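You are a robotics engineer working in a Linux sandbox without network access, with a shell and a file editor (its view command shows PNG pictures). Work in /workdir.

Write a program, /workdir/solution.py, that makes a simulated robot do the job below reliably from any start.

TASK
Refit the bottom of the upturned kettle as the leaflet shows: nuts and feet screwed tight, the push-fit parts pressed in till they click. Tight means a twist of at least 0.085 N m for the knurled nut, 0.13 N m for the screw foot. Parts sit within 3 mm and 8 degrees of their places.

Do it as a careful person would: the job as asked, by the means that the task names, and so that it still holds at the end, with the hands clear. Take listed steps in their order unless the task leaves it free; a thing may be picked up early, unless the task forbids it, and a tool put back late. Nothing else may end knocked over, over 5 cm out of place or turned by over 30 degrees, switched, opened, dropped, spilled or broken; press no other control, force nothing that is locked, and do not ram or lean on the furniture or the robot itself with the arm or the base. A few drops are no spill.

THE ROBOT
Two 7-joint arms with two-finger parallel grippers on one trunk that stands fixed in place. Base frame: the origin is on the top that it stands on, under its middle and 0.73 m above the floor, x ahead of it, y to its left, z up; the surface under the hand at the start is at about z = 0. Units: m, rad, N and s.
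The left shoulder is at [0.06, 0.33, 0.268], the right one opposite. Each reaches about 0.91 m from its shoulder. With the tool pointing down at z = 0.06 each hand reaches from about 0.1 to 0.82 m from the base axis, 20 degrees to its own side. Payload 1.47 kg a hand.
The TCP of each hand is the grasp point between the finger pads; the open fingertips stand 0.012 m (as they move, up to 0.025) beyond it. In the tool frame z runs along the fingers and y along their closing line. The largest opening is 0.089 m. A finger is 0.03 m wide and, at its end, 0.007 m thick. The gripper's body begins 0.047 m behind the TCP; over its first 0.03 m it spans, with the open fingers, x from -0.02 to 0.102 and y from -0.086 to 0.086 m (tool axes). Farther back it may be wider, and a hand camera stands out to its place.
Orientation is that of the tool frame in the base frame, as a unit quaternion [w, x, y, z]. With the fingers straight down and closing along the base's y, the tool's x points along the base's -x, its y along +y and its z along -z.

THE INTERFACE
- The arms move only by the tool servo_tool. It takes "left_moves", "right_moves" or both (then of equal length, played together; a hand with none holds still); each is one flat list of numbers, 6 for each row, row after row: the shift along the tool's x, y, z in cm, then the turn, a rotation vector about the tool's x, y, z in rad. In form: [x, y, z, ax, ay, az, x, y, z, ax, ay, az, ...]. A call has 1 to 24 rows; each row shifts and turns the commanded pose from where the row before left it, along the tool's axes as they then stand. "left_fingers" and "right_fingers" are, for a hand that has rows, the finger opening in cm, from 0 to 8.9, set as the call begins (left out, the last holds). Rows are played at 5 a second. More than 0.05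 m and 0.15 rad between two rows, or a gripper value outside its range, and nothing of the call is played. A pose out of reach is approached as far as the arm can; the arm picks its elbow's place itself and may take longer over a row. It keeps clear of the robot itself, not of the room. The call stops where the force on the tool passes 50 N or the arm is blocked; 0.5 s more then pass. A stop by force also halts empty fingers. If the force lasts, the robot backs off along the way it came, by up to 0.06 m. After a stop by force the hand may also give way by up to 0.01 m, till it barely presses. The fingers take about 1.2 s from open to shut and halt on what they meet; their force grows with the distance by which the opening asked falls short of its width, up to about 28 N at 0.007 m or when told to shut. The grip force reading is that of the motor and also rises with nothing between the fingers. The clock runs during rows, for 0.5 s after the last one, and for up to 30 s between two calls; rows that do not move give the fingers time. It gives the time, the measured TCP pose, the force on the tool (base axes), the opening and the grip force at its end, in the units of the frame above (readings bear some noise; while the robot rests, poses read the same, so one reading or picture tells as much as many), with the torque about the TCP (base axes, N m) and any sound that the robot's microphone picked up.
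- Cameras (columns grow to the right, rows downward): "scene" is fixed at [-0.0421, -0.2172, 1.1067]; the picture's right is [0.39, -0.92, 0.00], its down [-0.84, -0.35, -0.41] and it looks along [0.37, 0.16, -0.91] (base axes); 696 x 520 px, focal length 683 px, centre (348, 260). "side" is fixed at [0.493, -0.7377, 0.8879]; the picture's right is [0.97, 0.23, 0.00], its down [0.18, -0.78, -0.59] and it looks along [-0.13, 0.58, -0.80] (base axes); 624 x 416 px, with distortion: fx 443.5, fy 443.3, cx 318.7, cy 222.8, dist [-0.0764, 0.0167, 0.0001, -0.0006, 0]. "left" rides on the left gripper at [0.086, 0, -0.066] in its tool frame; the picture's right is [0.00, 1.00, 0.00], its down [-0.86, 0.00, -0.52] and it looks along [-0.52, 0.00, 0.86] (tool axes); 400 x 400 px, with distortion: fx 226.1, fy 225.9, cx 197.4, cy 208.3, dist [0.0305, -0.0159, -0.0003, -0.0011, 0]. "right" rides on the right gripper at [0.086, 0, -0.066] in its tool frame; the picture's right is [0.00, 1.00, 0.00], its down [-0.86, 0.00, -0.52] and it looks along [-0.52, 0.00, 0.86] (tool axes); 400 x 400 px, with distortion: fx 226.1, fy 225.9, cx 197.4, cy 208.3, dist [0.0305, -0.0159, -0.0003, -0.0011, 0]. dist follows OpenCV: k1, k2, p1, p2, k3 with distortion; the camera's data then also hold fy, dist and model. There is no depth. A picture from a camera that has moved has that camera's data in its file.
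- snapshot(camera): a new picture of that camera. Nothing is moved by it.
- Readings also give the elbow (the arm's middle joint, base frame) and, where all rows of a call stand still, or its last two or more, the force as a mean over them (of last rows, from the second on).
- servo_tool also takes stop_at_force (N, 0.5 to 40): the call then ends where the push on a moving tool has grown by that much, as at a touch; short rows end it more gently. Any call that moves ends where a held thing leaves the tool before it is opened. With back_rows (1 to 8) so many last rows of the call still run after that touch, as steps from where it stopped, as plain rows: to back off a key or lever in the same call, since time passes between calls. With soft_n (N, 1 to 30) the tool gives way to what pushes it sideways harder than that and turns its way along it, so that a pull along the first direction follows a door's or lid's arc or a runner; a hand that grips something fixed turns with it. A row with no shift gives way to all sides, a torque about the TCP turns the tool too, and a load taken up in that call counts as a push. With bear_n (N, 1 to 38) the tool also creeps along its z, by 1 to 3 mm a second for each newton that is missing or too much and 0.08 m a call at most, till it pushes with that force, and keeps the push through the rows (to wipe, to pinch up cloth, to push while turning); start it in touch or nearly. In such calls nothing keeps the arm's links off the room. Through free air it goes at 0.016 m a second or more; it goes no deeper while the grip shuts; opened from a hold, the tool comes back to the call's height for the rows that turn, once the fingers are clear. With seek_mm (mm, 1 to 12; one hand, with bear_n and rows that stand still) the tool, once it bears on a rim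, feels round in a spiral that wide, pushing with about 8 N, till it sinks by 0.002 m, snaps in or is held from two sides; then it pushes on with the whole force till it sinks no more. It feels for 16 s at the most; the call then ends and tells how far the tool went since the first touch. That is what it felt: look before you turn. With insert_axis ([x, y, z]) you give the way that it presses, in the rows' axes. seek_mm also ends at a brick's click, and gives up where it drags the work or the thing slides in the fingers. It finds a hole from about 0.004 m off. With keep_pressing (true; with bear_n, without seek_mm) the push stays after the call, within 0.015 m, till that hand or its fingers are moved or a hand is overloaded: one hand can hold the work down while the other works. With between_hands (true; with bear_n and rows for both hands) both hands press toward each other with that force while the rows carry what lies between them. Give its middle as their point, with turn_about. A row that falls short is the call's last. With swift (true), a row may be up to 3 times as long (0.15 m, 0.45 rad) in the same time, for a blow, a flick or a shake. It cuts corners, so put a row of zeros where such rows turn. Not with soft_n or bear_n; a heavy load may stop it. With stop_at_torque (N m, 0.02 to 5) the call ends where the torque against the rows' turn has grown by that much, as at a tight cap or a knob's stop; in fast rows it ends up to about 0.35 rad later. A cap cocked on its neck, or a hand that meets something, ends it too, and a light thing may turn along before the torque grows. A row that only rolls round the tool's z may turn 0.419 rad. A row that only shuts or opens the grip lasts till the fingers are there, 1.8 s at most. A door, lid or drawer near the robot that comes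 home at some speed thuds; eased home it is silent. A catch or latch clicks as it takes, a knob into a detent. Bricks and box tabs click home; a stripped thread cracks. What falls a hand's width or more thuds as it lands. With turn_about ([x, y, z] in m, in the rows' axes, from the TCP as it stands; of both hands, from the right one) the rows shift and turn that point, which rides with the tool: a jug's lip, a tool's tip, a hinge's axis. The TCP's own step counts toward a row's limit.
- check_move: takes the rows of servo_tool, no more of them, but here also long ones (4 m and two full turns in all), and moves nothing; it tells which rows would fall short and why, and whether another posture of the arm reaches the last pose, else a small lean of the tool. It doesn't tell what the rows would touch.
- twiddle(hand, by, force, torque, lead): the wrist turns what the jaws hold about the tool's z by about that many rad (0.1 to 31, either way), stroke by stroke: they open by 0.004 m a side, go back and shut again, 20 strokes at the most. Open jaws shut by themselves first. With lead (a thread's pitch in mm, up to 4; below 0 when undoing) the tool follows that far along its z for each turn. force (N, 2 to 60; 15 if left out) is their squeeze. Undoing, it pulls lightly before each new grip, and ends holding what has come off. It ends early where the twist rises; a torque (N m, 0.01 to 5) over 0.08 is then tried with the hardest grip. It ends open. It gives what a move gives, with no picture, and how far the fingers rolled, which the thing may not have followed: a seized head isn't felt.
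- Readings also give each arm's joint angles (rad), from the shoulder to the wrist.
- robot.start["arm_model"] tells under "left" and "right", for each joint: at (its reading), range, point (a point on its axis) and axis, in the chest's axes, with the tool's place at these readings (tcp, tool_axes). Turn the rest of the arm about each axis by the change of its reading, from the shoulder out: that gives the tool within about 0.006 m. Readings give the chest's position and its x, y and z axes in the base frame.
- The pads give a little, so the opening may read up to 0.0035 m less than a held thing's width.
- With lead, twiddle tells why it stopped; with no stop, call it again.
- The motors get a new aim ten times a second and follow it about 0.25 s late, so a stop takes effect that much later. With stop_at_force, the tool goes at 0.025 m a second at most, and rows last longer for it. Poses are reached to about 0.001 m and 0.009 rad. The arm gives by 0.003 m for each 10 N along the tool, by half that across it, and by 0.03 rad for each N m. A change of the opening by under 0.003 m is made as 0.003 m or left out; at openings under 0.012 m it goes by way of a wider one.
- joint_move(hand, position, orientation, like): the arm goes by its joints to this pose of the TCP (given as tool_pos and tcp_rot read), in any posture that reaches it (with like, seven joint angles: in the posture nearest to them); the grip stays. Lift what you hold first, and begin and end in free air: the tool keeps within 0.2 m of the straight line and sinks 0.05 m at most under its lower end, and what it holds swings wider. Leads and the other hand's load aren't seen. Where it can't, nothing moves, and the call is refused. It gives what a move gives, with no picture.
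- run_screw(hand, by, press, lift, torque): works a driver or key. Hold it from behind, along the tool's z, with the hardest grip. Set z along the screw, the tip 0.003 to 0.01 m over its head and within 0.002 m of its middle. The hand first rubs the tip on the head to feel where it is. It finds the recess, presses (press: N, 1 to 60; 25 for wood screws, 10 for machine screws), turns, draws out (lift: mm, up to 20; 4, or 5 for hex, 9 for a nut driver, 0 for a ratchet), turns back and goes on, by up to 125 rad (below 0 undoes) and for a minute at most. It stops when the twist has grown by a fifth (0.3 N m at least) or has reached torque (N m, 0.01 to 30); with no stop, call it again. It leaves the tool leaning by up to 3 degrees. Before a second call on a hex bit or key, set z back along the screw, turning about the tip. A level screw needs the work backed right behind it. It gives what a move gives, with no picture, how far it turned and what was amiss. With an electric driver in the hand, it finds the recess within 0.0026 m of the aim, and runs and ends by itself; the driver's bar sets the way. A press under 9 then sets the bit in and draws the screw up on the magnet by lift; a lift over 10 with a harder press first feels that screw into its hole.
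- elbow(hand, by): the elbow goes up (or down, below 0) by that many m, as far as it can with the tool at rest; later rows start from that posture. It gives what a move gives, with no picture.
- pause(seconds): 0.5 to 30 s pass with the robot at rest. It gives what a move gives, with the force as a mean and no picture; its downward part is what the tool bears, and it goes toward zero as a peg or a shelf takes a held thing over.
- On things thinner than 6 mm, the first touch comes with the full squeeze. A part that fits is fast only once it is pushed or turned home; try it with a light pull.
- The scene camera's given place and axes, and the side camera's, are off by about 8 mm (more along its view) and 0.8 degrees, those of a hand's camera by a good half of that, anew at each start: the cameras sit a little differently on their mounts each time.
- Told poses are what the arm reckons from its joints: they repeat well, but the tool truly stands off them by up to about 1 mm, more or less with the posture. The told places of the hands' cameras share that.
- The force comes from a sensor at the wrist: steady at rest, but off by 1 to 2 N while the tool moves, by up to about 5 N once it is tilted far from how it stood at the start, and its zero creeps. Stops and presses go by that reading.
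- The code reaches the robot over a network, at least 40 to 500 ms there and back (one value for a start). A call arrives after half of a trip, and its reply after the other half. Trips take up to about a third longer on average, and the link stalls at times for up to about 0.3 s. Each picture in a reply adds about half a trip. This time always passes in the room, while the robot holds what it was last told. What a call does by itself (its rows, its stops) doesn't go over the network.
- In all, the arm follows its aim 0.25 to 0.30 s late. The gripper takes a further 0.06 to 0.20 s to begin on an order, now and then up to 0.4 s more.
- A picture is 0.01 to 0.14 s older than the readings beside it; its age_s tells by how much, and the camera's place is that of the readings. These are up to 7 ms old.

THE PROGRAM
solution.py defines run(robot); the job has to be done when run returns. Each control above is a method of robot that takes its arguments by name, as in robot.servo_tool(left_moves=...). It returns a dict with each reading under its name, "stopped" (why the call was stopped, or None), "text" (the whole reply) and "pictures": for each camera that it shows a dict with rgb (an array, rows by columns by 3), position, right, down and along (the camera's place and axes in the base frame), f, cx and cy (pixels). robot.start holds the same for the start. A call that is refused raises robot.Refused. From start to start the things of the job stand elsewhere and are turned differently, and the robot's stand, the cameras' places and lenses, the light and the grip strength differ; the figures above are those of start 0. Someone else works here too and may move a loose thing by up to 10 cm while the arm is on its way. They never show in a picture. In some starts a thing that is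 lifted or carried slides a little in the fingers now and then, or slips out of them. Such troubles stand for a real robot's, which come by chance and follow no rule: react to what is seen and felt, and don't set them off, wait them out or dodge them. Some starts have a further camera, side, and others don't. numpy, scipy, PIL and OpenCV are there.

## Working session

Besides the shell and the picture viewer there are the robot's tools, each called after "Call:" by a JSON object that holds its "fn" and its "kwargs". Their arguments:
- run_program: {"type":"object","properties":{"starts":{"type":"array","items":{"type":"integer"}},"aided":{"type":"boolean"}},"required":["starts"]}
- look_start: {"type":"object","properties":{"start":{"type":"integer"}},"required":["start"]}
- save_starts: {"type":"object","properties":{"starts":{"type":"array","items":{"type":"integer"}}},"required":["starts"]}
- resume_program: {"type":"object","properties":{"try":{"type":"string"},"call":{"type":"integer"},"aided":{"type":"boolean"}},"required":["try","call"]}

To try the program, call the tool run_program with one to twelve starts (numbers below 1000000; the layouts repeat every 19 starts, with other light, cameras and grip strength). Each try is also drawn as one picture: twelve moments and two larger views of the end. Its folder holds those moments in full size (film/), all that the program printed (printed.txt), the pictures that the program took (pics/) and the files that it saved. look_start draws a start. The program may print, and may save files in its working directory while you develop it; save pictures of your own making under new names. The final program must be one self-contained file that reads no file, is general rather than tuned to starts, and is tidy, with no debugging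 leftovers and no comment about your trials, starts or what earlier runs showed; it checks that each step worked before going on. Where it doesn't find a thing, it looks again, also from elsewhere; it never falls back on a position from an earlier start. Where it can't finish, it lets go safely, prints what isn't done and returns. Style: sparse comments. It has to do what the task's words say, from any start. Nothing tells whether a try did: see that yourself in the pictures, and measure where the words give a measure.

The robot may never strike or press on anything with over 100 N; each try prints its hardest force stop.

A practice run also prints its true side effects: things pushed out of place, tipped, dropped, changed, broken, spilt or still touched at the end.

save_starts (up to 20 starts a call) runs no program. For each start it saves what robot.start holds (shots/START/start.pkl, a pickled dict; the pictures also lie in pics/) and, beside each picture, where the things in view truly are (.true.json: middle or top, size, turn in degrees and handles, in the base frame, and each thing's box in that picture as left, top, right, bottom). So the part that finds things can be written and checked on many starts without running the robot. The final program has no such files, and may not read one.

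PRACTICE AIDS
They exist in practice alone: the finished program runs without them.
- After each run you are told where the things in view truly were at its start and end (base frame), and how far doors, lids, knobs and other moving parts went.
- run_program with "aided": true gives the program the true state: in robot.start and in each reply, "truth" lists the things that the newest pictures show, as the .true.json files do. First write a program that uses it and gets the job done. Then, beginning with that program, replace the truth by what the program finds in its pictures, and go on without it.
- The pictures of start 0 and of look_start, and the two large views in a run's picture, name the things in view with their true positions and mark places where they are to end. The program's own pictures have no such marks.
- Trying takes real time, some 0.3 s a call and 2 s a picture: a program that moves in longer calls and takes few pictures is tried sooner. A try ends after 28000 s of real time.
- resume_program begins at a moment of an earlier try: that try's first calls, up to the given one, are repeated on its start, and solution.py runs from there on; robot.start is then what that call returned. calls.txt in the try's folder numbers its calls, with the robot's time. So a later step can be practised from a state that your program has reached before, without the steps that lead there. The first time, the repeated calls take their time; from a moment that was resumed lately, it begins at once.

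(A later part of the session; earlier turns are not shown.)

```bash
cd /workdir && cat dev/src/a_geo.py dev/src/c_move.py dev/src/d_parts.py
```

```text
"""Refits the bottom of the upturned kettle in the order of the leaflet.

Poses are 4x4 matrices in metres; shapes are written in millimetres.
"""
import copy
import itertools

import cv2
import numpy as np
from scipy import ndimage, optimize
from scipy.sparse import csgraph
from scipy.spatial.transform import Rotation

MM = 0.001
DEG = np.pi / 180
UP = np.array([0.0, 0.0, 1.0])


class Trouble(Exception):
    """Something went wrong that another try may mend."""


class Lost(Trouble):
    """Another try would not help."""


# ---------------------------------------------------------------- geometry

def frame(place=(0, 0, 0), turn=(0, 0, 0)):
    T = np.eye(4)
    T[:3, :3] = cv2.Rodrigues(np.array(turn, float))[0]
    T[:3, 3] = place
    return T


def at(x=0.0, y=0.0, z=0.0, yaw=0.0):
    return frame((x, y, z), (0, 0, yaw))


def spin(x=0.0, y=0.0, z=0.0):
    return frame(turn=(x, y, z))


def inv(T):
    out = np.eye(4)
    out[:3, :3] = T[:3, :3].T
    out[:3, 3] = -T[:3, :3].T @ T[:3, 3]
    return out


def carry(T, points):
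    return np.asarray(points) @ np.swapaxes(T[..., :3, :3], -1, -2) + (T[..., None, :3, 3] if T.ndim > 2 else T[:3, 3])


def moved(T, by):
    out = T.copy()
    out[..., :3, 3] += by
    return out


def turn_of(T):
    return Rotation.from_matrix(T[:3, :3]).as_rotvec()


def heading(T, axis=0):
    return np.arctan2(T[1, axis], T[0, axis])


def wrap(angle, period=2 * np.pi):
    return (angle + period / 2) % period - period / 2


def size(v):
    return np.linalg.norm(v, axis=-1)


def apart(A, B):
    return size(A[:3, 3] - B[:3, 3])


DOWN = spin(y=np.pi)


def disc(d, z0, z1, x=0, y=0, cut=0):
    return x, y, d / 2, d / 2, d / 2, z0, z1, cut


def slab(a, b, z0, z1, x=0, y=0, r=0.3, cut=0):
    return x, y, a / 2, b / 2, r, z0, z1, cut


def shape(*prisms):
    """A body made of upright prisms with rounded corners; a cut takes away from those before it."""
    out = np.array(prisms, float)
    out[:, :7] *= MM
    return out


def depth(body, points):
    """Signed distance of points from a shape."""
    px, py, pz = points[..., 0], points[..., 1], points[..., 2]
    out = np.full(px.shape, 9.0)
    for x, y, hx, hy, r, z0, z1, cut in body:
        if hx == hy == r:
            side = np.hypot(px - x, py - y) - r
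        else:
            a, b = np.abs(px - x) - hx + r, np.abs(py - y) - hy + r
            side = np.hypot(np.maximum(a, 0), np.maximum(b, 0)) + np.minimum(np.maximum(a, b), 0) - r
        end = np.maximum(z0 - pz, pz - z1)
        d = np.hypot(np.maximum(side, 0), np.maximum(end, 0)) + np.minimum(np.maximum(side, end), 0)
        out = np.maximum(out, -d) if cut else np.minimum(out, d)
    return out


def bounds(body):
    body = body[body[:, 7] == 0]
    return (np.r_[(body[:, :2] - body[:, 2:4]).min(0), body[:, 5].min()],
            np.r_[(body[:, :2] + body[:, 2:4]).max(0), body[:, 6].max()])


def clearance(solids, centres, radii, far=0.06):
    """Least gap between balls (poses x balls x 3) and solids [(pose, shape)], for each pose."""
    out = np.full(centres.shape[:2], far)
    radii = np.broadcast_to(radii, out.shape)
    for pose, body in solids:
        local = carry(inv(pose), centres)
        low, high = bounds(body)
        near = np.maximum(low - local, local - high).max(-1) - radii < far
        if near.any():
            out[near] = np.minimum(out[near], depth(body[body[:, 7] == 0], local[near]) - radii[near])
    return out.min(1)


# ---------------------------------------------------------------- moving

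TABLE = (at(), shape(slab(4000, 4000, -100, 0)))
CAMERA_STAND = [
    (at(), shape(disc(104, 0, 48), disc(70, 0, 80), slab(170, 60, 72, 108, x=-2))),
    (frame((-0.005, 0, 0.09), (0, -17 * DEG, 0)), shape(slab(60, 50, 0, 900)))]
TRAVEL_GAP = 14 * MM


class Body:
    """The two arms, and what they have to keep clear of."""

    def __init__(self, robot):
        self.robot = robot
        self.arms = [Arm(name, robot.start) for name in ("left", "right")]
        self.room = list(CAMERA_STAND)
        self.random = np.random.default_rng(1)
        self.clicks = 0
        self.read(robot.start)

    def read(self, reply):
        self.reply = reply
        self.clicks += "snap" in str(reply.get("heard"))
        for arm in self.arms:
            w, x, y, z = reply[arm.name + "_tcp_rot"]
            arm.pose = at(*reply[arm.name + "_tool_pos"])
            arm.pose[:3, :3] = Rotation.from_quat([x, y, z, w]).as_matrix()
            arm.q = np.array(reply[arm.name + "_joint angles"])
            arm.opening = float(np.clip(reply[arm.name + "_gripper_width"], 0, 0.0889))
            arm.force = np.array(reply[arm.name + "_ft_force"])
            arm.torque = np.array(reply[arm.name + "_torque"])

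    def call(self, control, **arguments):
        self.read(getattr(self.robot, control)(**arguments))
        called(self, control, arguments)  # DEV
        return self.reply

    def other(self, arm):
        return self.arms[arm is self.arms[0]]

    def solids(self):
        return self.room

    def hand_gap(self, arm, poses, opening):
        balls = np.vstack([finger_balls(opening, fine=False), palm_balls(opening), arm.load])
        return clearance(self.solids() + [TABLE], carry(poses, balls[:, :3]), balls[:, 3])

    def gaps(self, arm, Q, opening=None, now=False):
        """Clearance of the links and of the hand with its load; the other arm is as now, or parked."""
        opening = arm.opening if opening is None else opening
        chain = arm.chain(Q)
        links = arm.link_centres(chain)
        balls = np.vstack([finger_balls(opening, fine=False), palm_balls(opening), arm.load[::4]])
        tools = chain[:, 7] @ arm.rest
        hand = carry(tools, balls[:, :3])
        link_gap = clearance(self.solids() + [TABLE], links[:, 5:], arm.radii[5:])

        other = self.other(arm)
        chain = other.chain(np.array([other.q if now or other.parking is None else other.parking]))
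        theirs = np.vstack([other.link_centres(chain)[0], carry(chain[0, 7] @ other.rest, [(0, 0, -0.09), (0, 0, -0.03)])])
        their_radii = np.r_[other.radii, 0.115, 0.09]
        mine = np.concatenate([links, hand], 1)
        radii = np.r_[arm.radii, balls[:, 3]]
        across = size(mine[:, 5:, None] - theirs) - radii[5:, None] - their_radii
        own = size(mine[:, 18:, None] - mine[:, None, :8]) - radii[18:, None] - radii[:8]
        wrist = size(hand[:, :, None] - links[:, None, 14:20]) - balls[:, 3, None] - arm.radii[14:20]
        link_gap = np.minimum(link_gap, np.minimum(across.min((1, 2)) - 0.005, own.min((1, 2)) + 0.005))
        return np.minimum(link_gap, wrist.min((1, 2)) + 0.02), self.hand_gap(arm, tools, opening)

    def postures(self, arm, goals, opening=None, follow=None):
        """For each tool pose the best posture and its cost; follow holds poses to go on to from there."""
        seeds = [arm.seeds(T) for T in goals]
        owner = np.repeat(np.arange(len(goals)), [len(s) for s in seeds])
        Q, good = arm.solve(np.array(goals)[owner], np.vstack(seeds))
        Q, owner = Q[good], owner[good]
        best, costs = np.zeros((len(goals), 7)), np.full(len(goals), np.inf)
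        if not len(Q):
            return best, costs
        cost = self.strain(arm, Q, opening)
        for poses in follow or []:
            onward, good = arm.solve(np.array(poses)[owner], Q, 5)
            good &= np.abs(onward - Q).max(1) < 0.7
            cost = np.where(good, np.maximum(cost, self.strain(arm, onward, opening)), np.inf)
        cost = cost + 0.12 * size((Q - arm.q) * (1, 1, 1, 1, 1, 1, 0.5))
        for i in np.argsort(-cost):
            best[owner[i]], costs[owner[i]] = Q[i], cost[i]
        return best, costs

    def strain(self, arm, Q, opening):
        gap = self.gaps(arm, Q, opening)[0]
        cost = (0.15 * Q[:, 2] ** 2 + 0.12 * Q[:, 4] ** 2 + 3 * np.maximum(np.abs(Q[:, 4]) - 2, 0) + 60 * np.maximum(0.05 - gap, 0)
                + 8 * np.maximum(0.35 - arm.slack(Q), 0) + 3 * np.maximum(0.8 - Q[:, 3], 0)
                + 4 * np.maximum(0.35 - np.abs(Q[:, 5]), 0) + 2.5 * np.maximum(np.abs(Q[:, 0] + Q[:, 2] - 0.25) - 1, 0))
        return np.where(gap > 0.016, cost, np.inf)

    def route(self, arm, goal, wide=0):
        """Postures to pass on the way to a goal posture: the shortest way through a small road map."""
        ends = np.array([arm.q, goal])
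        poses, seeds = [], []
        for q, T in zip(ends, arm.tool(ends)):
            aside = self.random.normal(0, 0.02, (4, 3))
            for step in [UP * rise for rise in (0.04, 0.1, 0.18, 0.27)] + [*(aside + UP * 0.06), -0.04 * T[:3, 2], -0.1 * T[:3, 2]]:
                poses.append(moved(T, step))
                seeds.append(q)
        for share in np.linspace(0, 1, 36):
            q = arm.q + (goal - arm.q) * share + self.random.normal(0, 0.25, 7)
            inward = self.random.uniform(-0.2, 1.3) if self.random.random() < 0.5 else q[0] + q[2]
            bearing, reach = -arm.side * inward, self.random.uniform(0.26, 0.5)
            place = arm.base + (reach * np.cos(bearing), reach * np.sin(bearing), self.random.uniform(0.28, 0.42))
            poses.append(at(*place) @ DOWN)
            seeds.append((inward - q[2], -0.3, q[2], 2.2, 0, 1.2, 0))
        Q, good = arm.solve(np.array(poses), seeds)
        Q[-36:, 6] = np.linspace(arm.q[6], goal[6], 36)
        Q = Q[good]
        wrists = Q[self.random.integers(len(Q), size=wide)]
        wrists[:, 4:] = arm.q[4:] + (goal - arm.q)[4:] * self.random.random((wide, 3))
        Q = np.vstack([Q, wrists])
        nodes = np.vstack([ends, Q[np.minimum(*self.gaps(arm, Q, now=True)) > TRAVEL_GAP]])
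        length = np.abs(nodes[:, None] - nodes).max(-1) + 0.3 * size(nodes[:, None] - nodes) + 0.7
        checked = set()
        while True:
            total, before = csgraph.dijkstra(length, indices=0, return_predecessors=True)
            if not np.isfinite(total[1]):
                return nodes[:0]
            way = [1]
            while way[0]:
                way.insert(0, before[way[0]])
            for leg in zip(way, way[1:]):
                if leg not in checked and not self.passable(arm, *nodes[list(leg)]):
                    length[leg] = np.inf
                    break
                checked.add(leg)
            else:
                return nodes[way[1:]]

    def passable(self, arm, q0, q1):
        share = np.linspace(0, 1, int(np.abs((q1 - q0) * (1, 1, 1, 1, 0.6, 0.6, 0.3)).max() / 0.035) + 4)[:, None]
        Q = q0 + (q1 - q0) * share
        path = arm.tool(Q)[:, :3, 3]
        lower = min(path[[0, -1], 2])
        if size(path - path[0] - (path[-1] - path[0]) * share).max() > 0.15 or path[:, 2].min() < lower - np.clip(lower - 0.15, 0.006, 0.035):
            return False
        gap = np.minimum(*self.gaps(arm, Q, now=True))
        from_ends = np.minimum(gap[0] + 0.15 * size(path - path[0]), gap[-1] + 0.15 * size(path - path[-1]))
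        return bool((gap > np.minimum(TRAVEL_GAP + 0.006, from_ends - 0.003)).all())

    def travel(self, arm, goal, posture=None):
        if posture is None:
            (posture,), (cost,) = self.postures(arm, [goal])
            if not np.isfinite(cost):
                raise Trouble("out of reach of the %s arm" % arm.name)
        for wide in 0, 0, 30, 60, 90, 120:
            way = self.route(arm, posture, wide)
            for q, T in zip(way, [*arm.tool(way)[:-1], goal]):
                if not self.swing(arm, q, T) or np.abs(arm.q - q).max() > 0.2:
                    break
            if apart(arm.pose, goal) < 0.005 and size(turn_of(inv(arm.pose) @ goal)) < 0.05:
                return
        raise Trouble("no free way for the %s arm" % arm.name)

    def swing(self, arm, q, pose, halvings=2):
        x, y, z, w = Rotation.from_matrix(pose[:3, :3]).as_quat().tolist()
        try:
            reply = self.call("joint_move", hand=arm.name, position=pose[:3, 3].tolist(), orientation=[w, x, y, z], like=q.tolist())
        except self.robot.Refused:
            middle = (arm.q + q) / 2
            return halvings and self.swing(arm, middle, arm.tool(middle[None])[0], halvings - 1) and self.swing(arm, q, pose, halvings - 1)
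        if reply["stopped"]:
            raise Trouble(reply["stopped"])
        return True

    def slide(self, arm, goal, opening=None, step=0.02, turn=0.12, rest=0, **options):
        """A straight move of the tool from where it is."""
        change = inv(arm.pose) @ goal
        twist = turn_of(change)
        count = int(np.clip(np.ceil(max(size(change[:3, 3]) / step, size(twist) / turn)), 1, 24 - rest))
        rows = [np.r_[100 * change[:3, 3] / count @ spin(*twist * i / count)[:3, :3], twist / count] for i in range(count)]
        return self.play(arm, rows + [np.zeros(6)] * rest, opening, **options)

    def play(self, arm, rows, opening=None, **options):
        options[arm.name + "_moves"] = np.ravel(rows).astype(float).tolist()
        if opening is not None:
            options[arm.name + "_fingers"] = float(np.clip(100 * opening, 0, 8.9))
        return self.call("servo_tool", **options)

    def nudge(self, arm, by):
        return self.play(arm, np.r_[100 * by @ arm.pose[:3, :3], 0, 0, 0])

    def fingers(self, arm, opening):
        return self.play(arm, np.zeros(6), opening)

    def settle(self, arm, goal):
        for _ in range(3):
            if apart(arm.pose, goal) < 0.45 * MM and size(turn_of(inv(arm.pose) @ goal)) < 0.012:
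                break
            self.slide(arm, goal, rest=1)

    def plan_parking(self):
        Q = np.array([(inward, -0.45, 0, 1.35, 0, 2.2, 0) for inward in (0, 0.15, 0.3, 0.5)])
        for arm in self.arms:
            arm.parking = Q[np.argmax(np.minimum(np.minimum(*self.gaps(arm, Q)), 0.04))]

    def park(self, arm):
        if np.abs(arm.q - arm.parking)[:6].max() > 0.2:
            q = np.r_[arm.parking[:6], np.clip(arm.q[6], -1.5, 1.5)]
            self.travel(arm, arm.tool(q[None])[0], q)


# ---------------------------------------------------------------- the things of the job

def ring_of_posts(d, z0, z1, cut=0):
    return [disc(d, z0, z1, 61 * np.cos(a), 61 * np.sin(a), cut) for a in np.radians([60, 180, 300])]


KETTLE_TOP = 0.1547
LEAFLET_LEAN = spin(y=29 * DEG)
LEAFLET = shape(slab(0.6, 430, 0, 305))

# The kettle's frame lies in the middle of its plate, x towards the handle.
KETTLE = shape(
    disc(143.5, -12, -1.7), disc(132, -1.7, 0),
    slab(15.4, 11.6, 0, 5, -30, 15, 3), slab(11, 7, 0, 5.1, -30, 15, 1, cut=1),
    slab(15.4, 11.6, 0, 5, -30, -15, 3), slab(11, 7, 0, 5.1, -30, -15, 1, cut=1),
    slab(21.2, 15.6, 0, 6, 56, 0, 3), slab(17.5, 11.2, 0, 6.1, 56, 0, 1, cut=1),
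    disc(13.5, 0, 6, 31, 21), disc(9.2, 0, 6.1, 31, 21, cut=1), disc(21.8, 0, 2.8), disc(18.5, 0, 2.9, cut=1),
    disc(5.2, 0, 12.7, 31, -21), disc(4, 0, 23.5, 0, 35), disc(4, 0, 23.5, 0, -35),
    *ring_of_posts(10, 0, 31.5), *ring_of_posts(4.8, 31.5, 43.2))
KETTLE_BULK = shape(disc(144, -155, -12), slab(48, 24, -140, 0, x=88),
                    slab(204, 168, -155, -143, x=17), slab(45, 70, -155, -75, x=95))
KETTLE_HULL = np.vstack([KETTLE_BULK, shape(disc(147, -12, 45), slab(36, 24, 0, 30, x=84))])
UPRIGHT, FLIPPED, ON_FACE, ON_BACK, ON_END = np.eye(4), spin(x=np.pi), spin(x=np.pi / 2), spin(x=-np.pi / 2), spin(y=np.pi / 2)
ROUND = np.arange(24) * 15 * DEG


class Kind:
    """A sort of part.

    rests: the ways it can lie, each with the turn (degrees) that repeats its look; trim: prisms of another paint;
    pinches: prisms to hold it by, each with the axes that the fingers may close along (r: any radius).
    """

    def __init__(self, name, paint, prisms, rests, pinches, trim=None):
        self.name, self.paint, self.body = name, paint, shape(*prisms)
        self.paints = [(trim or {}).get(i, paint) for i in range(len(prisms))]
        self.pinches = [(shape(prism), axes) for prism, axes in pinches]
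        low, high = bounds(self.body)
        self.middle, self.extent = (low + high) / 2, high - low
        if max(self.extent) < 0.027:
            self.pinches.append((shape(slab(8, 6, 0, high[2] / MM)), "z"))
        self.rests = [(self.resting(turn), period * DEG) for turn, period in rests]
        self.period = self.rests[0][1]

    def resting(self, turn):
        return at(z=np.abs(turn[2, :3]) @ self.extent / 2) @ turn @ at(*-self.middle)


def tube(name, paint, outer, inner, height):
    return Kind(name, paint, [disc(outer, 0, height), disc(inner, -1, height + 1, cut=1)],
                [(UPRIGHT, 0), (ON_FACE, 180)], [(disc(outer, 0, height), "r")])


def link(paint):
    return Kind(paint + " link", paint, [slab(10, 6, 0, 8, r=1), slab(14, 12, 8, 23, r=1)],
                [(UPRIGHT, 180), (ON_FACE, 360), (ON_END, 360), (FLIPPED, 180)], [(slab(14, 12, 8, 23), "xy")], {0: "brass"})


ANY_WAY = [(UPRIGHT, 0), (ON_FACE, 360), (FLIPPED, 0)]
SPACER = tube("ceramic spacer", "white", 12, 4.6, 14)
PIPE = tube("steam pipe", "green", 12, 7, 26)
NUT = tube("knurled nut", "brass", 14, 4.7, 10.6)
SEAL = tube("coupler seal", "rubber", 31, 22, 10.7)
BLUE_LINK, RED_LINK = link("blue"), link("red")
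CUT_OUT = Kind("thermal cut-out", "brown", [disc(17, 0, 3), disc(17.6, 3, 13)], ANY_WAY, [(disc(17.6, 3, 13), "r")], {0: "brass"})
PILOT = Kind("pilot light", "amber", [disc(8, 0, 8), disc(12, 8, 22.5)], ANY_WAY[:2], [(disc(12, 8, 22), "r")], {0: "brass"})
CONTROL = Kind("kettle control", "dark", [slab(28, 86, 0, 3.7, r=7.3), disc(21.8, 3.7, 29), disc(16.4, 29, 29.1),
                                          disc(4.6, -1, 4, 0, 35, cut=1), disc(4.6, -1, 4, 0, -35, cut=1)],
               [(UPRIGHT, 180), (ON_END, 360), (FLIPPED, 180)], [(disc(21.8, 8, 29), "r")], {2: "brass"})
SWITCH_ARM = Kind("switch arm", "white", [slab(51, 10, 10, 19, -10.5), slab(21, 10, 0, 19, 25.5), slab(16, 9, 0, 10, -8), slab(6, 6, 19, 25, 26)],
                  [(UPRIGHT, 360), (ON_FACE, 360), (ON_BACK, 360), (FLIPPED, 360)], [(slab(16, 10, 0, 19, -8), "yz"), (slab(72, 10, 10, 19), "x")])
COVER = Kind("bottom cover", None, [disc(146.6, 0, 35), slab(40, 20, 35, 35.1, -12, 38), disc(35.6, 35, 44), disc(24, 20, 45, cut=1),
                                    disc(10, 30, 36, 33, -28, cut=1), *ring_of_posts(5.6, 30, 36, cut=1)],
             [(UPRIGHT, 360)], [(disc(35.6, 35, 44), "r")])
FOOT = Kind("screw foot", "beige", [disc(18.6, 0, 12), disc(16.8, 12, 14.6), disc(5.4, -1, 9, cut=1)], ANY_WAY, [(disc(18.6, 0, 12), "r")])
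PADDLE = Kind("switch paddle", "red", [disc(20, 0, 8), slab(19.6, 19.6, 8, 11.7, r=1.5), slab(7, 7, -1, 7, cut=1)],
              [(UPRIGHT, 90), (ON_FACE, 360), (FLIPPED, 90)], [(slab(20, 20, 0, 11.7), "xy")])
VENT = Kind("vent cap", "white", [disc(9, 0, 5), disc(16, 5, 13.5)], ANY_WAY, [(disc(16, 5, 13.5), "r")])
HOLDER = Kind("holder", "wood", [slab(160, 40, 0, 9.5, r=1), *[slab(17, 14, 9.5, 16, x, 0, 3) for x in (-55, 0, 55)]], [(UPRIGHT, 180)], [])
SNUG = (PIPE, PILOT, VENT)
KINDS = [SPACER, CUT_OUT, BLUE_LINK, RED_LINK, PIPE, PILOT, CONTROL, NUT, SEAL, SWITCH_ARM, FOOT, PADDLE, VENT, HOLDER]


class Step:
    """Where a part goes on the kettle, and how (all in mm).

    tip: where the fingertips hold it, over its underside; meets: how far over its seat it meets what guides it;
    sinks: how far over its seat it stops by itself; finish: what has to be done from there.
    """

    def __init__(self, kind, seat, tip, meets, sinks, finish, pitch=0, twist=0):
        self.kind, self.seat, self.finish = kind, at(*np.multiply(seat, MM)), finish
        self.tip, self.meets, self.sinks, self.pitch, self.twist = tip * MM, meets * MM, sinks * MM, pitch * MM, twist


STEPS = [
    *[Step(SPACER, (0, y, 0), 7.5, 23.5, 0, "lay") for y in (35, -35)],
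    Step(CUT_OUT, (0, 0, 0), 5, 2.8, 0, "lay"),
    Step(BLUE_LINK, (-30, 15, 0), 11, 5, 1.3, "click"),
    Step(RED_LINK, (-30, -15, 0), 11, 5, 1.3, "click"),
    Step(PIPE, (31, -21, 0), 15, 12.7, 0, "work_on"),
    Step(PILOT, (31, 21, 0), 12, 6, 1.3, "click"),
    Step(CONTROL, (0, 0, 14), 16, 9.5, 0, "lay"),
    *[Step(NUT, (0, y, 17.7), 3, 6, 4, "screw", pitch=0.7, twist=0.14) for y in (35, -35)],
    Step(SEAL, (0, 0, 17.7), 4, 25.3, 25.3, "slip_over"),
    Step(SWITCH_ARM, (64, 0, 0), 9, 6, 1.3, "click"),
    Step(COVER, (0, 0, 0), 37, 14, 0, "lay"),
    *[Step(FOOT, (x, y, 35), 3, 8.2, 4.6, "screw", pitch=0.8, twist=0.21) for x, y in ((-61, 0), (30.5, 52.8), (30.5, -52.8))],
    Step(PADDLE, (90, 0, 18.3), 3, 6.7, 1.3, "click"),
    Step(VENT, (33, -28, 31.1), 7, 3.9, 1.3, "click")]
```

```bash
cd /workdir && cat dev/src/h_scene.py
```

```text
# ---------------------------------------------------------------- knowing the workplace

EYE_AXIS = np.array([-0.5176, 0.0, 0.8556])
ALIKE = {VENT: SPACER, FOOT: SPACER, PADDLE: RED_LINK}
LOW_THINGS = (at(), shape(slab(4000, 4000, -100, 34)))


def eye_pose(target, distance, yaw, tilt):
    """The tool pose from which the hand's camera looks at a target; at a tilt of 31 degrees it looks straight down."""
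    T = at(*target, yaw) @ spin(y=tilt) @ DOWN
    return moved(T, -T[:3, :3] @ (EYE_AXIS * distance + CAMERA))


def family(thing):
    return ALIKE.get(thing.kind, thing.kind)


def confusable(one, other):
    """Whether two sightings are of the same thing."""
    small, large = sorted([one, other], key=lambda thing: max(thing.kind.extent))
    if family(one) is family(other):
        return size((one.middle - other.middle)[:2]) < 0.008 + 0.3 * max(large.kind.extent)
    return family(small).paint in large.kind.paints and clearance([large.solid], small.middle[None, None], 0.0)[0] < 0.004


class Scene(Body):
    """What is known of the room, the kettle and the parts, and the looking that keeps it up to date."""

    def __init__(self, robot):
        super().__init__(robot)
        self.kettle = None
        self.leaflet = None
        self.sought = None
        self.refuted = []
        self.walls = []
        self.loose = []
        self.fitted = []
        x, y = np.mgrid[0:0.8:0.02, -0.56:0.57:0.02]
        self.cells = np.c_[x.ravel(), y.ravel(), 0 * x.ravel()]
        self.seen = np.zeros(len(self.cells), bool)
        self.bare = np.zeros(len(self.cells), bool)

    def solids(self):
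        return self.room + [(self.kettle, KETTLE_HULL), LOW_THINGS] + [thing.solid for thing in self.known(COVER)]

    def known(self, kind):
        return sorted([thing for thing in self.loose if thing.kind is kind], key=lambda thing: -thing.trust)

    def assembly(self):
        """The kettle's top with the parts fitted so far, as one shape."""
        kinds = [step.kind for step in self.fitted]
        covered = COVER in kinds
        shown = self.fitted[kinds.index(SWITCH_ARM):] if covered else self.fitted
        bodies = [step.kind.body + np.r_[step.seat[:2, 3], 0, 0, 0, step.seat[2, 3], step.seat[2, 3], 0] for step in shown[::-1]]
        return np.vstack(bodies + [KETTLE[[0, -3, -2, -1]] if covered else KETTLE])

    def arm_solids(self):
        out = []
        for arm in self.arms:
            centres = arm.link_centres(arm.chain(arm.q[None]))[0] / MM
            out.append((at(), shape(*[disc(2 * r, max(z - r, 0), z + r, x, y) for (x, y, z), r in zip(centres, LINKS[:, 4])], disc(140, 0, 14, *arm.base[:2] / MM))))
        return out

    def view(self, arm, picture):
        view = View(picture, arm.lens, hand_solids(arm))
        view.arm, view.tool = arm, arm.pose
        view.robot = self.arm_solids() + [(self.other(arm).pose, shape(slab(150, 180, -160, 25, 35)))]
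        view.held = [(arm.pose @ arm.held.pose, arm.held.kind.body)] if arm.held else []
        arm.last_view = view
        return view

    def look(self, arm):
        self.call("pause", seconds=0.5)
        reply = self.robot.snapshot(camera=arm.name)
        keep(self, arm, reply)  # DEV
        return self.view(arm, reply["pictures"][arm.name])

    def go(self, arm, goal, posture=None):
        self.park(self.other(arm))
        self.travel(arm, goal, posture)

    def map_room(self, views, margin):
        masks = [~view.shadow(view.screens + view.robot + [(self.kettle, KETTLE_BULK)], int(4 + margin / MM)) for view in views]
        self.leaflet = spot_leaflet(views[:4], masks[:4])
        face = self.leaflet @ LEAFLET_LEAN
        self.walls = spot_walls(views, [mask & ~view.shadow([(face, LEAFLET)], 6) for view, mask in zip(views, masks)], self.leaflet)
        extra = margin / MM
        self.room = CAMERA_STAND + [
            (face, shape(slab(60, 436 + 2 * extra, 0, 308 + extra, 27 - extra))), (self.leaflet, shape(slab(140, 436, 0, 130, 140))),
            *[(wall, shape(slab(1000, 4000, 0, 2000, 485 - extra))) for wall in self.walls]]
        self.plan_parking()

    def get_bearings(self):
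        """Finds the kettle and the room from where the hands stand, then learns where the cameras sit."""
        views = [self.view(arm, self.robot.start["pictures"][arm.name]) for arm in self.arms]
        for arm in self.arms:
            q = np.r_[arm.q[:6], wrap(arm.q[6] + 80 * DEG)]
            q[6] = np.clip(q[6], arm.low[6] + 0.1, arm.high[6] - 0.1)
            self.swing(arm, q, arm.pose @ inv(arm.tool(arm.q[None])[0]) @ arm.tool(q[None])[0])
            views.append(self.look(arm))
        fits = []
        for view in views[1], views[0], views[3], views[2]:
            fits.append(spot_kettle(view))
            if fits[-1][1] > 0.6:
                break
        pose, agree = max(fits, key=lambda fit: fit[1])
        if agree < 0.3:
            raise Trouble("the kettle is not to be seen")
        self.kettle = at(*pose[:2, 3], KETTLE_TOP, heading(pose))
        self.map_room(views, 0.018)
        for arm in self.arms:
            views += self.calibrate(arm)
        for view in views:
            view.pose = view.told @ view.arm.lens
        self.map_room(views, 0.0)
        return views

    def calibrate(self, arm):
        views, fits, yaws = [], [], []
        for distance, tilt in [(0.19, 0), (0.19, 31), (0.19, 0), (0.24, 15), (0.2, 20), (0.2, 0), (0.21, 31), (0.22, 10)]:
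            goals = [eye_pose(self.kettle[:3, 3], distance, yaw, tilt * DEG) for yaw in ROUND[::2]]
            Q, costs = self.postures(arm, goals)
            for yaw in yaws:
                costs += 2 * np.maximum(np.cos(ROUND[::2] - yaw) + 0.3, 0) ** 2
            costs[self.gaps(arm, Q)[1] < 0.018] = np.inf
            best = costs.argmin()
            if not np.isfinite(costs[best]):
                continue
            self.go(arm, goals[best], Q[best])
            view = self.look(arm)
            fit, agree = match_kettle(view, self.kettle, 0.028)
            note("CAL", arm.name, round(ROUND[::2][best] / DEG), (fit[:3, 3] / MM).round(1), round(heading(fit) / DEG, 1), round(agree, 2))  # DEV
            if agree > 0.45:
                views.append(view)
                fits.append(fit)
                yaws.append(ROUND[::2][best])
            if len(views) >= 4:
                kettle, agree, lens = fit_lens(views, fits)
                note("LENS", arm.name, (lens[:3, 3] / MM).round(2), (turn_of(lens) / DEG).round(2), (kettle[:3, 3] / MM).round(2), round(heading(kettle) / DEG, 2), round(agree, 2))  # DEV
                if agree > 0.5:
                    self.kettle, arm.lens = kettle, lens
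                    return views
        raise Trouble("the %s camera does not show the kettle well" % arm.name)

    def table_mask(self, view):
        """The pixels in which nothing hides the table."""
        standing = [(self.kettle, KETTLE_HULL), (self.leaflet @ LEAFLET_LEAN, LEAFLET), (self.leaflet, shape(slab(160, 430, 0, 2, 78)))]
        hidden = view.shadow(view.screens + view.robot + view.held, 5) | view.shadow(CAMERA_STAND + standing, 3)
        rows, columns = np.indices(hidden.shape)
        points = view.on_level(np.dstack([columns, rows]), 0).reshape(hidden.shape + (3,))
        for wall in self.walls:
            hidden |= carry(inv(wall), points)[..., 0] > -0.004
        return ~hidden & (size(points - view.pose[:3, 3]) < 0.62)

    def well_seen(self, view, points):
        way = view.pose[:3, 3] - points
        return view.holds(view.project(points), 14) & (size(way) < 0.43) & (way[:, 2] > 0.66 * size(way))

    def in_reach(self, points):
        reach = np.minimum(*[size((points - arm.base)[:, :2]) for arm in self.arms])
        free = clearance(self.room + [(self.kettle, KETTLE_BULK)], (points * (1, 1, 0) + 0.005 * UP)[:, None], 0.0)
        return (reach > 0.085) & (reach < 0.72) & (points[:, 0] > -0.005) & (free > 0.004)

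    def scan(self, view):
        """Brings the list of loose things up to date with a picture; returns the things that it shows."""
        clear = self.table_mask(view)
        if clear.mean() < 0.04:
            return []
        found = self.scan_cover(view, clear)
        clear &= ~view.shadow([thing.solid for thing in self.known(COVER)], 4)
        if clear.mean() < 0.02:
            return found
        evidence = Evidence(view, clear)
        bare = np.float32(evidence.filled < -0.5)
        pixels, shown = view.project(self.cells), self.well_seen(view, self.cells)
        shown &= sample(cv2.erode(np.float32(clear), np.ones((7, 7))), pixels) > 0.5
        self.seen |= shown
        self.bare[shown] = sample(cv2.blur(bare, (11, 11)), pixels[shown]) > 0.85

        def gone(thing):
            """Whether bare table shows in its place, or this picture should show it better than the one that did."""
            spots, distance = view.project(thing.filling()), size(thing.middle - view.pose[:3, 3])
            if thing.kind is COVER or distance > 0.45:
                return False
            open_share, bare_share = (np.mean(sample(mask, spots) * view.holds(spots, 8)) for mask in (np.float32(clear), bare))
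            return bare_share > 0.7 or open_share > 0.99 and thing.trust < 0.45 * min(1, 0.2 / distance)

        covers = [thing.solid for thing in self.known(COVER)]
        earlier = [thing for thing in self.loose if not gone(thing) and (thing.kind is COVER or clearance(covers, thing.middle[None, None], 0.0)[0] > 0)]
        for thing in evidence.things(self.sought):
            distance = size(thing.middle - view.pose[:3, 3])
            thing.trust *= min(1, 0.2 / distance)
            thing.evidence = [evidence] if distance < 0.2 else []
            thing.doubtful = thing.trust < 0.16
            if thing.doubtful and (thing.kind is not self.sought or any(size(thing.middle - place) < 0.015 for place in self.refuted)):
                continue
            if not self.in_reach(thing.middle[None])[0]:
                continue
            same = [old for old in earlier if confusable(old, thing)]
            if thing.evidence and thing.trust > 0.4 or all(thing.weight > old.weight for old in same):
                earlier = [old for old in earlier if old not in same]
                found.append(thing)
        self.loose = earlier + [thing for thing in found if thing not in earlier]
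        note("scan", [(t.kind.name, (t.middle / MM).round().tolist(), round(float(t.trust), 2)) for t in found])  # DEV
        return found

    def scan_cover(self, view, clear):
        if any(step.kind is COVER for step in self.fitted) or any(arm.held and arm.held.kind is COVER for arm in self.arms):
            return []

        def share_shown(pose):
            rim = view.project(carry(pose, np.c_[0.07 * np.cos(ROUND), 0.07 * np.sin(ROUND), 0.035 + 0 * ROUND]))
            return np.mean(sample(np.float32(clear), rim) * view.holds(rim))

        pose, agree = spot_cover(view, clear)
        cover = Thing(COVER, pose, agree * share_shown(pose) * (agree > 0.5))
        for old in self.known(COVER):
            if cover.trust > 0.35 or cover.trust > old.trust or (share_shown(old.pose) > 0.55 and apart(old.pose, pose) > 0.02):
                self.loose.remove(old)
        if cover.trust < 0.15 or self.known(COVER):
            return []
        self.loose.append(cover)
        return [cover]

    def survey(self, enough, distance=0.3, near=None):
        """Looks at the table, or at the part of it near a given place, the largest unseen piece first."""
        wanted = self.in_reach(self.cells)
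        worth = wanted * (1.0 if near is None else np.interp(size((self.cells - near)[:, :2]), (0.04, 0.13, 0.17), (6, 1, 0)))
        if not worth.any():
            return
        plans = []
        for arm in self.arms:
            targets = self.cells[self.random.choice(len(worth), 110, p=worth / worth.sum())]
            goals = [eye_pose(target, distance, self.random.uniform(0, 2 * np.pi), self.random.choice([10, 31]) * DEG) for target in targets]
            Q, costs = self.postures(arm, goals)
            costs[self.gaps(arm, Q)[1] < 0.025] = np.inf
            for goal, q, cost in zip(goals, Q, costs):
                if cost < 3:
                    view = copy.copy(arm.last_view)
                    view.pose = goal @ inv(view.tool) @ view.pose
                    view.screens = [(goal, view.screens[0][1])]
                    shown = wanted & self.well_seen(view, self.cells)
                    shown[shown] = view.sees(self.cells[shown] + 0.003 * UP, self.room[:3] + [(self.kettle, KETTLE_HULL)])
                    plans.append((arm, goal, q, cost, shown))
        last = None
        while plans and not enough():
            gains = [worth[shown & ~self.seen].sum() * (1 if arm is last else 0.6) / (1 + 0.3 * cost) for arm, _, _, cost, shown in plans]
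            last, goal, q, _, shown = plans.pop(int(np.argmax(gains)))
            note("SURVEY", last.name, (shown & ~self.seen).sum(), "left", (wanted & ~self.seen).sum(), len(plans))  # DEV
            if worth[shown & ~self.seen].sum() < 4:
                break
            try:
                self.go(last, goal, q)
            except Trouble:
                continue
            self.scan(self.look(last))
            worth = worth * np.where(shown, 0.4, 1)

    def look_round(self, thing):
        """Goes to where a thing shows from another side."""
        eyes = [evidence.view.pose[:3, 3] for evidence in thing.evidence] + thing.eyes
        options = []
        for arm in [thing.evidence[-1].view.arm] if thing.evidence else self.arms:
            goals = np.array([eye_pose(thing.middle, distance, yaw, tilt * DEG) for yaw in ROUND[::2]
                              for distance, tilt in ((0.165, 0), (0.175, 20), (0.19, 45), (0.19, -12))])
            Q, costs = self.postures(arm, goals, 0.04)
            costs[self.hand_gap(arm, goals, 0.04) < 0.01] = np.inf
            for goal, q, cost in zip(goals, Q, costs):
                eye = carry(goal, CAMERA)
                if np.isfinite(cost) and not blocked(KETTLE_HULL, carry(inv(self.kettle), thing.middle[None]), carry(inv(self.kettle), eye))[0]:
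                    options.append((cost + sum(40 * max(0.13 - size(eye - other), 0) for other in eyes), arm, goal, q))
        if not options:
            self.dismiss(thing)
            raise Trouble("no good view of the %s" % thing.kind.name)
        _, arm, goal, q = min(options, key=lambda option: option[0])
        thing.eyes.append(carry(goal, CAMERA))
        self.fingers(arm, 0.04)
        self.go(arm, goal, q)
        return arm

    def dismiss(self, thing):
        self.loose = [old for old in self.loose if old is not thing]
        self.refuted.append(thing.middle)

    def check_alike(self, kind):
        """Looks closely at what may have been mistaken for something else from afar."""
        alike = [thing for thing in self.loose if ALIKE.get(kind, kind) is family(thing) and not thing.measured]
        needed = [step.kind for step in STEPS[len(self.fitted):]]
        for thing in sorted(alike, key=lambda thing: (needed.count(thing.kind) - len(self.known(thing.kind)), thing.trust)):
            if not self.known(kind) and thing in self.loose:
                self.examine(self.look_round(thing), thing)

    def find(self, kind, near=None):
        for distance, place in [(0.23, near)] * (near is not None) + [(0.3, None), (0.3, None), (0.2, None)]:
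            if place is None:
                self.check_alike(kind)
            if not self.known(kind):
                self.sought, self.seen[:] = kind, False
                self.survey(lambda: self.known(kind), distance, place)
        if not self.known(kind):
            raise Lost("no %s is to be seen" % kind.name)
        return self.known(kind)[0]

    def examine(self, arm, thing):
        """Takes a close look at a thing; returns it as it is now, or None where it is no longer there."""
        view = self.look(arm)
        found = [new for new in self.scan(view) if family(new) is family(thing)]
        new = min(found, key=lambda new: size(new.middle - thing.middle), default=None)
        if new is None or size(new.middle - thing.middle) > 0.012 + 0.3 * max(thing.kind.extent):
            if thing in self.loose and thing.misses < 2 and new is None:
                thing.misses += 1
                thing.doubtful = not thing.measured
                return thing
            self.dismiss(thing)
            return None
        self.loose = [old for old in self.loose if old is not thing or old is new]
        if new.kind is COVER:
            new.pose = sharpen([view], COVER, new.pose, 0.0015)
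        elif new.evidence:
            others = [old.solid for old in self.loose if old is not new and old.kind is not COVER]
            new.propped = clearance(others, new.filling()[None], 0.0)[0] < 1.5 * MM
            if size(new.middle - thing.middle) < 0.014:
                new.evidence = [old for old in thing.evidence if old.view.arm is arm and apart(old.view.pose, view.pose) > 0.04][-2:] + new.evidence
                new.rivals += [thing] * thing.expected
            decide(new)
        new.measured = True
        return new if new.kind is thing.kind else None

    def track_kettle(self, view, span=0.004):
        """Measures the kettle anew, since it is loose in its cradle."""
        body = self.assembly()
        pose = search([view], body, self.kettle, grid(FLAT, (span, 0.001), (span, 0.001), (8 * span, 0.016)), view.held, every=2)
        pose, agree, _ = refine([view], body, pose, others=view.held)
        note("kettle", (pose[:2, 3] / MM).round(2), round(heading(pose) / DEG, 2), round(agree, 2))  # DEV
        if agree > 0.33:
            self.kettle = pose
        elif span < 0.01:
            self.track_kettle(view, 0.012)
        else:
            raise Trouble("the kettle is not where it was")
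```

```bash
cd /workdir && cat /tmp/lg.sh; ls runs | tail -14; /tmp/lg.sh 035_start7 1320 1500 200 | head -80
```

```text
#!/bin/bash
# lg.sh run from to [width]
awk -v a=$2 -v b=$3 '$1>=a && $1<=b' /workdir/runs/$1/log.txt | grep -v "${5:-SURVEY\|stroke\| scan }" | sed 's/\[v\([0-9]*\) \(.\).*/v\1\2/; s/  */ /g; s/\.0\b/./g' | cut -c1-${4:-150}
034_start7
034_start8
035_start10
035_start11
035_start12
035_start13
035_start15
035_start16
035_start2
035_start4
035_start5
035_start7
035_start8
035_start9
 1330.5 934 top pressed -0.46 [-5.9 -1.9 25. ]
 1336.6 941 v100r
 1336.6 941 kettle [ 406.64 -120.01] -91.3 0.74
 1336.6 941 STEP switch arm
 1336.6 941 plan switch arm left cost 2.36 1.32 lean 20 [0. 1. 0.] [ 145. -187.6 5. ] [0. 1. 0.]
 1348.9 947 v101l
 1355.7 951 v102l
 1359.9 955 v103l
 1368.5 961 v104l
 1372.5 965 v105l
 1380.4 970 v106l
 1385.6 974 v107l
 1392. 977 v108l
 1398.1 982 v109l
 1401.9 986 v110l
 1410.4 992 v111l
 1415.7 996 v112l
 1424.4 999 v113l
 1433.3 1004 v114l
 1437.1 1008 v115l
 1440.8 1012 v116l
 1447.3 1017 v117l
 1452.6 1021 v118l
 1461.5 1024 v119l
 1469.7 1028 v120l
 1478.1 1034 v121l
 1482.2 1038 v122l
 1486.1 1042 v123l
 1486.1 1042 TROUBLE the switch arm does not come right
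 1486.1 1042 STEP switch arm
 1494. 1047 v124l
 1499.2 1051 v125l
```

```bash
cd /workdir && cat dev/src/g_spot.py
```

```text
# ---------------------------------------------------------------- finding the parts

# Each paint against the table's colour: hue and its spread (degrees), strength and its spread (logarithmic).
PAINTS = {"white": (44, 9, 0.19, 0.3), "beige": (53, 7, 0.3, 0.22), "brass": (68, 9, 0.9, 0.45), "amber": (53, 6, 1.1, 0.3),
          "rubber": (40, 6, 0.78, 0.25), "brown": (27, 8, 0.58, 0.35), "red": (7, 10, 1.05, 0.45), "green": (155, 22, 0.42, 0.5),
          "blue": (-114, 22, 0.5, 0.5), "wood": (45, 6, 0.6, 0.25), "dark": (25, 40, 0.14, 0.5)}
TINT_MIX = np.float32([[1, 0, 1 / 12], [-1, 1, 1 / 12], [0, -1, 1 / 12]])


class Thing:
    def __init__(self, kind, pose, trust):
        self.kind, self.pose, self.trust = kind, pose, trust
        self.rivals, self.evidence, self.eyes = [], [], []
        self.propped = self.doubtful = self.measured = self.expected = False
        self.shifts = self.misses = 0
        self.width = None

    @property
    def middle(self):
        return carry(self.pose, self.kind.middle)

    @property
    def solid(self):
        return self.pose, self.kind.body

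    @property
    def weight(self):
        return self.trust * max(self.kind.extent) ** 0.4

    @property
    def upright(self):
        return self.pose[2, 2] > 0.97

    def filling(self):
        """Points that fill the thing."""
        low, high = bounds(self.kind.body)
        points = np.stack(np.meshgrid(*np.linspace(low, high, 11).T), -1).reshape(-1, 3)
        return carry(self.pose, points[depth(self.kind.body, points) < 0.2 * MM])


def tints(view, clear):
    """How each pixel's colour (two numbers) and lightness differ from the table round it."""
    logs = np.log(cv2.GaussianBlur(view.rgb, (0, 0), 0.8) + 8) @ TINT_MIX
    small, clear = cv2.resize(logs, None, fx=0.25, fy=0.25, interpolation=cv2.INTER_AREA), clear[2::4, 2::4]
    usual = np.median(small[clear], 0)
    plain = clear & (size((small - usual)[..., :2]) < 0.15)
    filled = small[tuple(ndimage.distance_transform_edt(~plain, return_distances=False, return_indices=True))]
    table = (cv2.medianBlur(np.uint8(np.clip((filled - usual) * 300 + 128, 0, 255)), 29) - 128.0) / 300 + usual
    for _ in range(2):
        weight = np.float32(clear & (size(small - table) < 0.05))[..., None] * np.ones(3)
        table = (cv2.GaussianBlur(small * weight, (0, 0), 3) + 0.03 * table) / (cv2.GaussianBlur(weight, (0, 0), 3) + 0.03)
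    return logs - cv2.resize(np.float32(table), logs.shape[1::-1])


class Evidence:
    """For each pixel and paint a vote, from -1 (bare table) to 1."""

    def __init__(self, view, clear):
        self.view, self.clear = view, clear
        tint = tints(view, clear)
        colour = size(tint[..., :2])
        strength = np.hypot(colour, np.minimum(tint[..., 2], 0) * 0.5 * (colour < 0.25))
        peak = np.maximum(cv2.dilate(strength, np.ones((4, 4), np.uint8)), 0.13)
        peak = np.where(strength > 0.25, np.minimum(peak, 1.6 * strength), peak)
        self.filled = np.clip((strength / peak - 0.52) * 6, -1, 1) * clear
        hue = np.degrees(np.arctan2(tint[..., 1], tint[..., 0]))
        self.votes = {}
        for paint, (own, spread, strong, leeway) in PAINTS.items():
            miss = (wrap(hue - own, 360) / spread) ** 2 + (np.log(peak / strong) / leeway) ** 2
            if paint in ("white", "beige", "dark"):
                miss += (np.maximum(tint[..., 2] + 0.04 if paint == "dark" else -tint[..., 2] - 0.06, 0) / 0.04) ** 2
            self.votes[paint] = np.float32(np.minimum(self.filled, 0) + np.maximum(self.filled, 0) * np.exp(-miss / 2))

    def stamps(self, kind, poses):
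        """For each pose: the corner of a patch of the picture, and which prism shows in each of its pixels."""
        eyes = carry(np.linalg.inv(poses), self.view.pose[None, :3, 3])[:, 0]
        rims = []
        for prism in kind.body:
            rim = outline(prism, max(prism[2:4]) / 2.5)[0]
            rims.append(self.view.project(carry(poses, np.vstack([np.c_[rim, np.full(len(rim), np.clip(z, 0, kind.extent[2]))] for z in prism[5:7]]))))
        every = np.concatenate(rims, 1)
        centres = np.c_[kind.body[:, :2], kind.body[:, 5:7].mean(1)]
        for i, eye in enumerate(eyes):
            corner = np.floor(every[i].min(0)).astype(int) - 5
            stamp = np.zeros(np.minimum(every[i].max(0) - corner + 6, 900).astype(int)[::-1], np.uint8)
            for j in np.argsort(-size(centres - eye)):
                if not kind.body[j, 7]:
                    cv2.fillConvexPoly(stamp, cv2.convexHull(np.int32(16 * shrunk(rims[j][i] - corner))), int(j) + 1, shift=4)
            if kind is SEAL:
                ends = [cv2.fillConvexPoly(0 * stamp, np.int32(16 * (end - corner)), 1, shift=4) for end in np.split(rims[1][i], 2)]
                stamp[ends[0] & ends[1] > 0] = 0
            yield corner, stamp

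    def rate(self, kind, corner, stamp, reach=0):
        """The votes for a stamp at each shift within reach."""
        wide = np.array(stamp.shape[::-1]) + 2 * reach
        total = 0
        for paint in set(kind.paints):
            own = np.float32([0] + [paint == other for other in kind.paints])[stamp]
            total = total + cv2.matchTemplate(patch(self.votes[paint], corner - reach, wide), own, cv2.TM_CCORR)
        return total

    def candidates(self, kind, pixel, area):
        """The best pose for each way of resting that fits a patch of the kind's paint."""
        for rest, period in kind.rests:
            origin = self.view.on_level(pixel, carry(rest, kind.middle)[2])[0] * (1, 1, 0)
            spacing = np.clip(0.005 / size(kind.extent[:2]) * 2, 0.08, 0.3)
            poses = np.array([at(*origin, yaw) @ rest for yaw in np.linspace(0, period, int(period / spacing) + 1, endpoint=False)])
            best = (0,)
            for pose, (corner, stamp) in zip(poses, self.stamps(kind, poses)):
                covers = np.count_nonzero(stamp)
                if not 0.12 * covers < area < 4 * covers:
                    break
                reach = int(2 + 0.5 * np.sqrt(covers))
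                _, score, _, shift = cv2.minMaxLoc(self.rate(kind, corner, stamp, reach))
                if score > best[0]:
                    best = score, pose, corner, np.array(shift) - reach, stamp
            if best[0]:
                score, pose, corner, shift, stamp = best
                middle = carry(pose, kind.middle)
                pose = moved(pose, self.view.on_level(self.view.project(middle) + shift, middle[2])[0] - middle)
                yield score * (1 if rest is kind.rests[0][0] else 0.94), kind, pose, corner + shift, stamp

    def quality(self, kind, corner, stamp, lenient):
        """Votes inside count for a thing; its paint running on round it, and pixels not seen, count against it."""
        wide, inside = stamp.shape[::-1], np.uint8(stamp > 0)
        near = cv2.dilate(inside, np.ones((9, 9), np.uint8)) > 0
        ring = near & ~cv2.dilate(inside, np.ones((3, 3), np.uint8)).astype(bool)
        spill = np.maximum(patch(self.votes[kind.paint], corner, wide)[ring], 0).mean()
        clear = patch(np.float32(self.clear), corner, wide)
        votes, shown = self.rate(kind, corner, stamp)[0, 0] / inside.sum(), clear[stamp > 0].mean()
        strict = votes - 2 * spill - 0.5 * (1 - clear[near].mean())
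        return max(strict, 0.45 * (votes / max(shown, 0.45) - 2 * spill)) if lenient else strict

    def things(self, sought=None):
        """What the picture shows; of a sought kind also what is faint and far off."""
        found, tried, whole = [], set(), copy.deepcopy(self.votes)
        for _ in range(2):
            options = []
            for paint, votes in self.votes.items():
                _, _, stats, centres = cv2.connectedComponentsWithStats(cv2.morphologyEx(np.uint8(votes > 0.35), cv2.MORPH_CLOSE, np.ones((3, 3))))
                for area, pixel in zip(stats[1:, 4], centres[1:]):
                    if area > 14 and (paint, *pixel) not in tried:
                        tried.add((paint, *pixel))
                        options += [option for kind in KINDS if kind.paint == paint for option in self.candidates(kind, pixel, area)]
            for score, kind, pose, corner, stamp in sorted(options, key=lambda option: -option[0]):
                quality = self.quality(kind, corner, stamp, kind is sought)
                if quality > (0.1 if kind is sought and apart(pose, self.view.pose) > 0.21 else 0.25):
                    thing = Thing(kind, pose, quality)
                    thing.rivals = [Thing(other, T, votes / score) for votes, other, T, _, _ in options
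                                    if score >= votes > 0.6 * score and size(carry(T, other.middle) - thing.middle) < 0.012]
                    found.append(thing)
                    self.forget(corner, stamp, kind)
        self.votes = whole
        return found

    def forget(self, corner, stamp, kind):
        shift = np.float32([[1, 0, corner[0]], [0, 1, corner[1]]])
        taken = cv2.warpAffine(cv2.dilate(stamp, np.ones((3, 3), np.uint8)), shift, tuple(self.view.limits), flags=cv2.INTER_NEAREST) > 0
        own = np.max([self.votes[paint] for paint in kind.paints], 0)
        for votes in self.votes.values():
            votes[taken & (votes < own + 0.7)] = 0


def shrunk(corners):
    """Takes off the half pixel that drawing a polygon adds."""
    out = corners - corners.mean(0)
    return corners - 0.5 * out / (size(out)[:, None] + 1e-6)


def patch(image, corner, wide):
    """A part of an image, with zeros where it lies outside."""
    return cv2.warpAffine(image, np.float32([[1, 0, -corner[0]], [0, 1, -corner[1]]]), tuple(int(w) for w in wide), flags=cv2.INTER_NEAREST)


def centred(kind):
    """A kind's shape with its origin in the middle."""
    return kind.body - np.r_[kind.middle[:2], 0, 0, 0, kind.middle[2], kind.middle[2], 0]


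def edge_score(views, body, pose, others=()):
    return np.mean([edge_scores(view, pose[None], *shown_edges(view, body, pose, others))[0] for view in views])


def sharpen(views, kind, pose, span=0.003):
    """Fits a part that rests on a level to the edges in pictures."""
    body, pose = centred(kind), pose @ at(*kind.middle)
    turns = bool(kind.period > 0 or abs(pose[2, 2]) < 0.9)
    swing = min(0.008 / size(kind.extent[:2]), 0.3)
    pose = search(views, body, pose, grid(FLAT, (span, 0.00075), (span, 0.00075), (swing * turns, swing / 3)), every=1 + (kind is COVER) * 3)
    return refine(views, body, pose, FLAT[:2 + turns], reaches=(2, 1.5, 1.5, 1.2))[0] @ at(*-kind.middle)


def sharpen_propped(views, kind, pose):
    """The same for a part that may lean or lie on something."""
    body, pose = centred(kind), pose @ at(*kind.middle)
    sight = views[-1].pose[:3, 3] - pose[:3, 3]
    axis = np.cross(UP, pose[:3, 2 if abs(pose[2, 2]) < 0.7 else 0])
    free = np.vstack([np.r_[sight / sight[2], 0, 0, 0], np.r_[0, 0, 0, axis], FLAT])
    fits = []
    for step in grid(free, (0.006, 0.003), (0.5, 0.25)) + free[0] * 0.006:
        T = search(views, body, nudged(pose, step), grid(FLAT, (0.002, 0.001), (0.002, 0.001), (0.2, 0.1)), every=2)
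        fits.append((edge_score(views, body, T), T))
    pose = max(fits, key=lambda fit: fit[0])[1]
    return refine(views, body, pose, np.vstack([FLAT, np.r_[UP, 0, 0, 0], free[1]]), reaches=(2, 1.5, 1.5, 1.2))[0] @ at(*-kind.middle)


def decide(thing):
    """Settles by edges and colours in close pictures which of its rivals a thing is."""
    views = [evidence.view for evidence in thing.evidence]
    rated = []
    for rival in thing.rivals:
        pose = (sharpen_propped if thing.propped and len(views) > 1 else sharpen)(views, rival.kind, rival.pose)
        votes = sum(evidence.rate(rival.kind, *next(evidence.stamps(rival.kind, pose[None])))[0, 0] for evidence in thing.evidence)
        rated.append((edge_score(views, rival.kind.body, pose) + 0.12 * rival.expected, votes, rival.kind, pose))
    most = max(1, *[votes for _, votes, _, _ in rated])
    rated = sorted([(sharp + 0.6 * votes / most, kind, pose) for sharp, votes, kind, pose in rated], key=lambda option: -option[0])
    note("decide", len(views), thing.propped, [(round(float(s), 2), k.name, T[2, :3].round(1).tolist()) for s, k, T in rated[:4]])  # DEV
    _, thing.kind, thing.pose = rated[0]
    close = len(rated) > 1 and rated[1][0] > rated[0][0] - 0.05
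    thing.doubtful = len(views) < 2 and (close or thing.propped)
    thing.expected = not thing.doubtful
    if len(views) > 1 and not thing.propped:
        thing.pose = sharpen(views[-1:], thing.kind, thing.pose, 0.0015)
```

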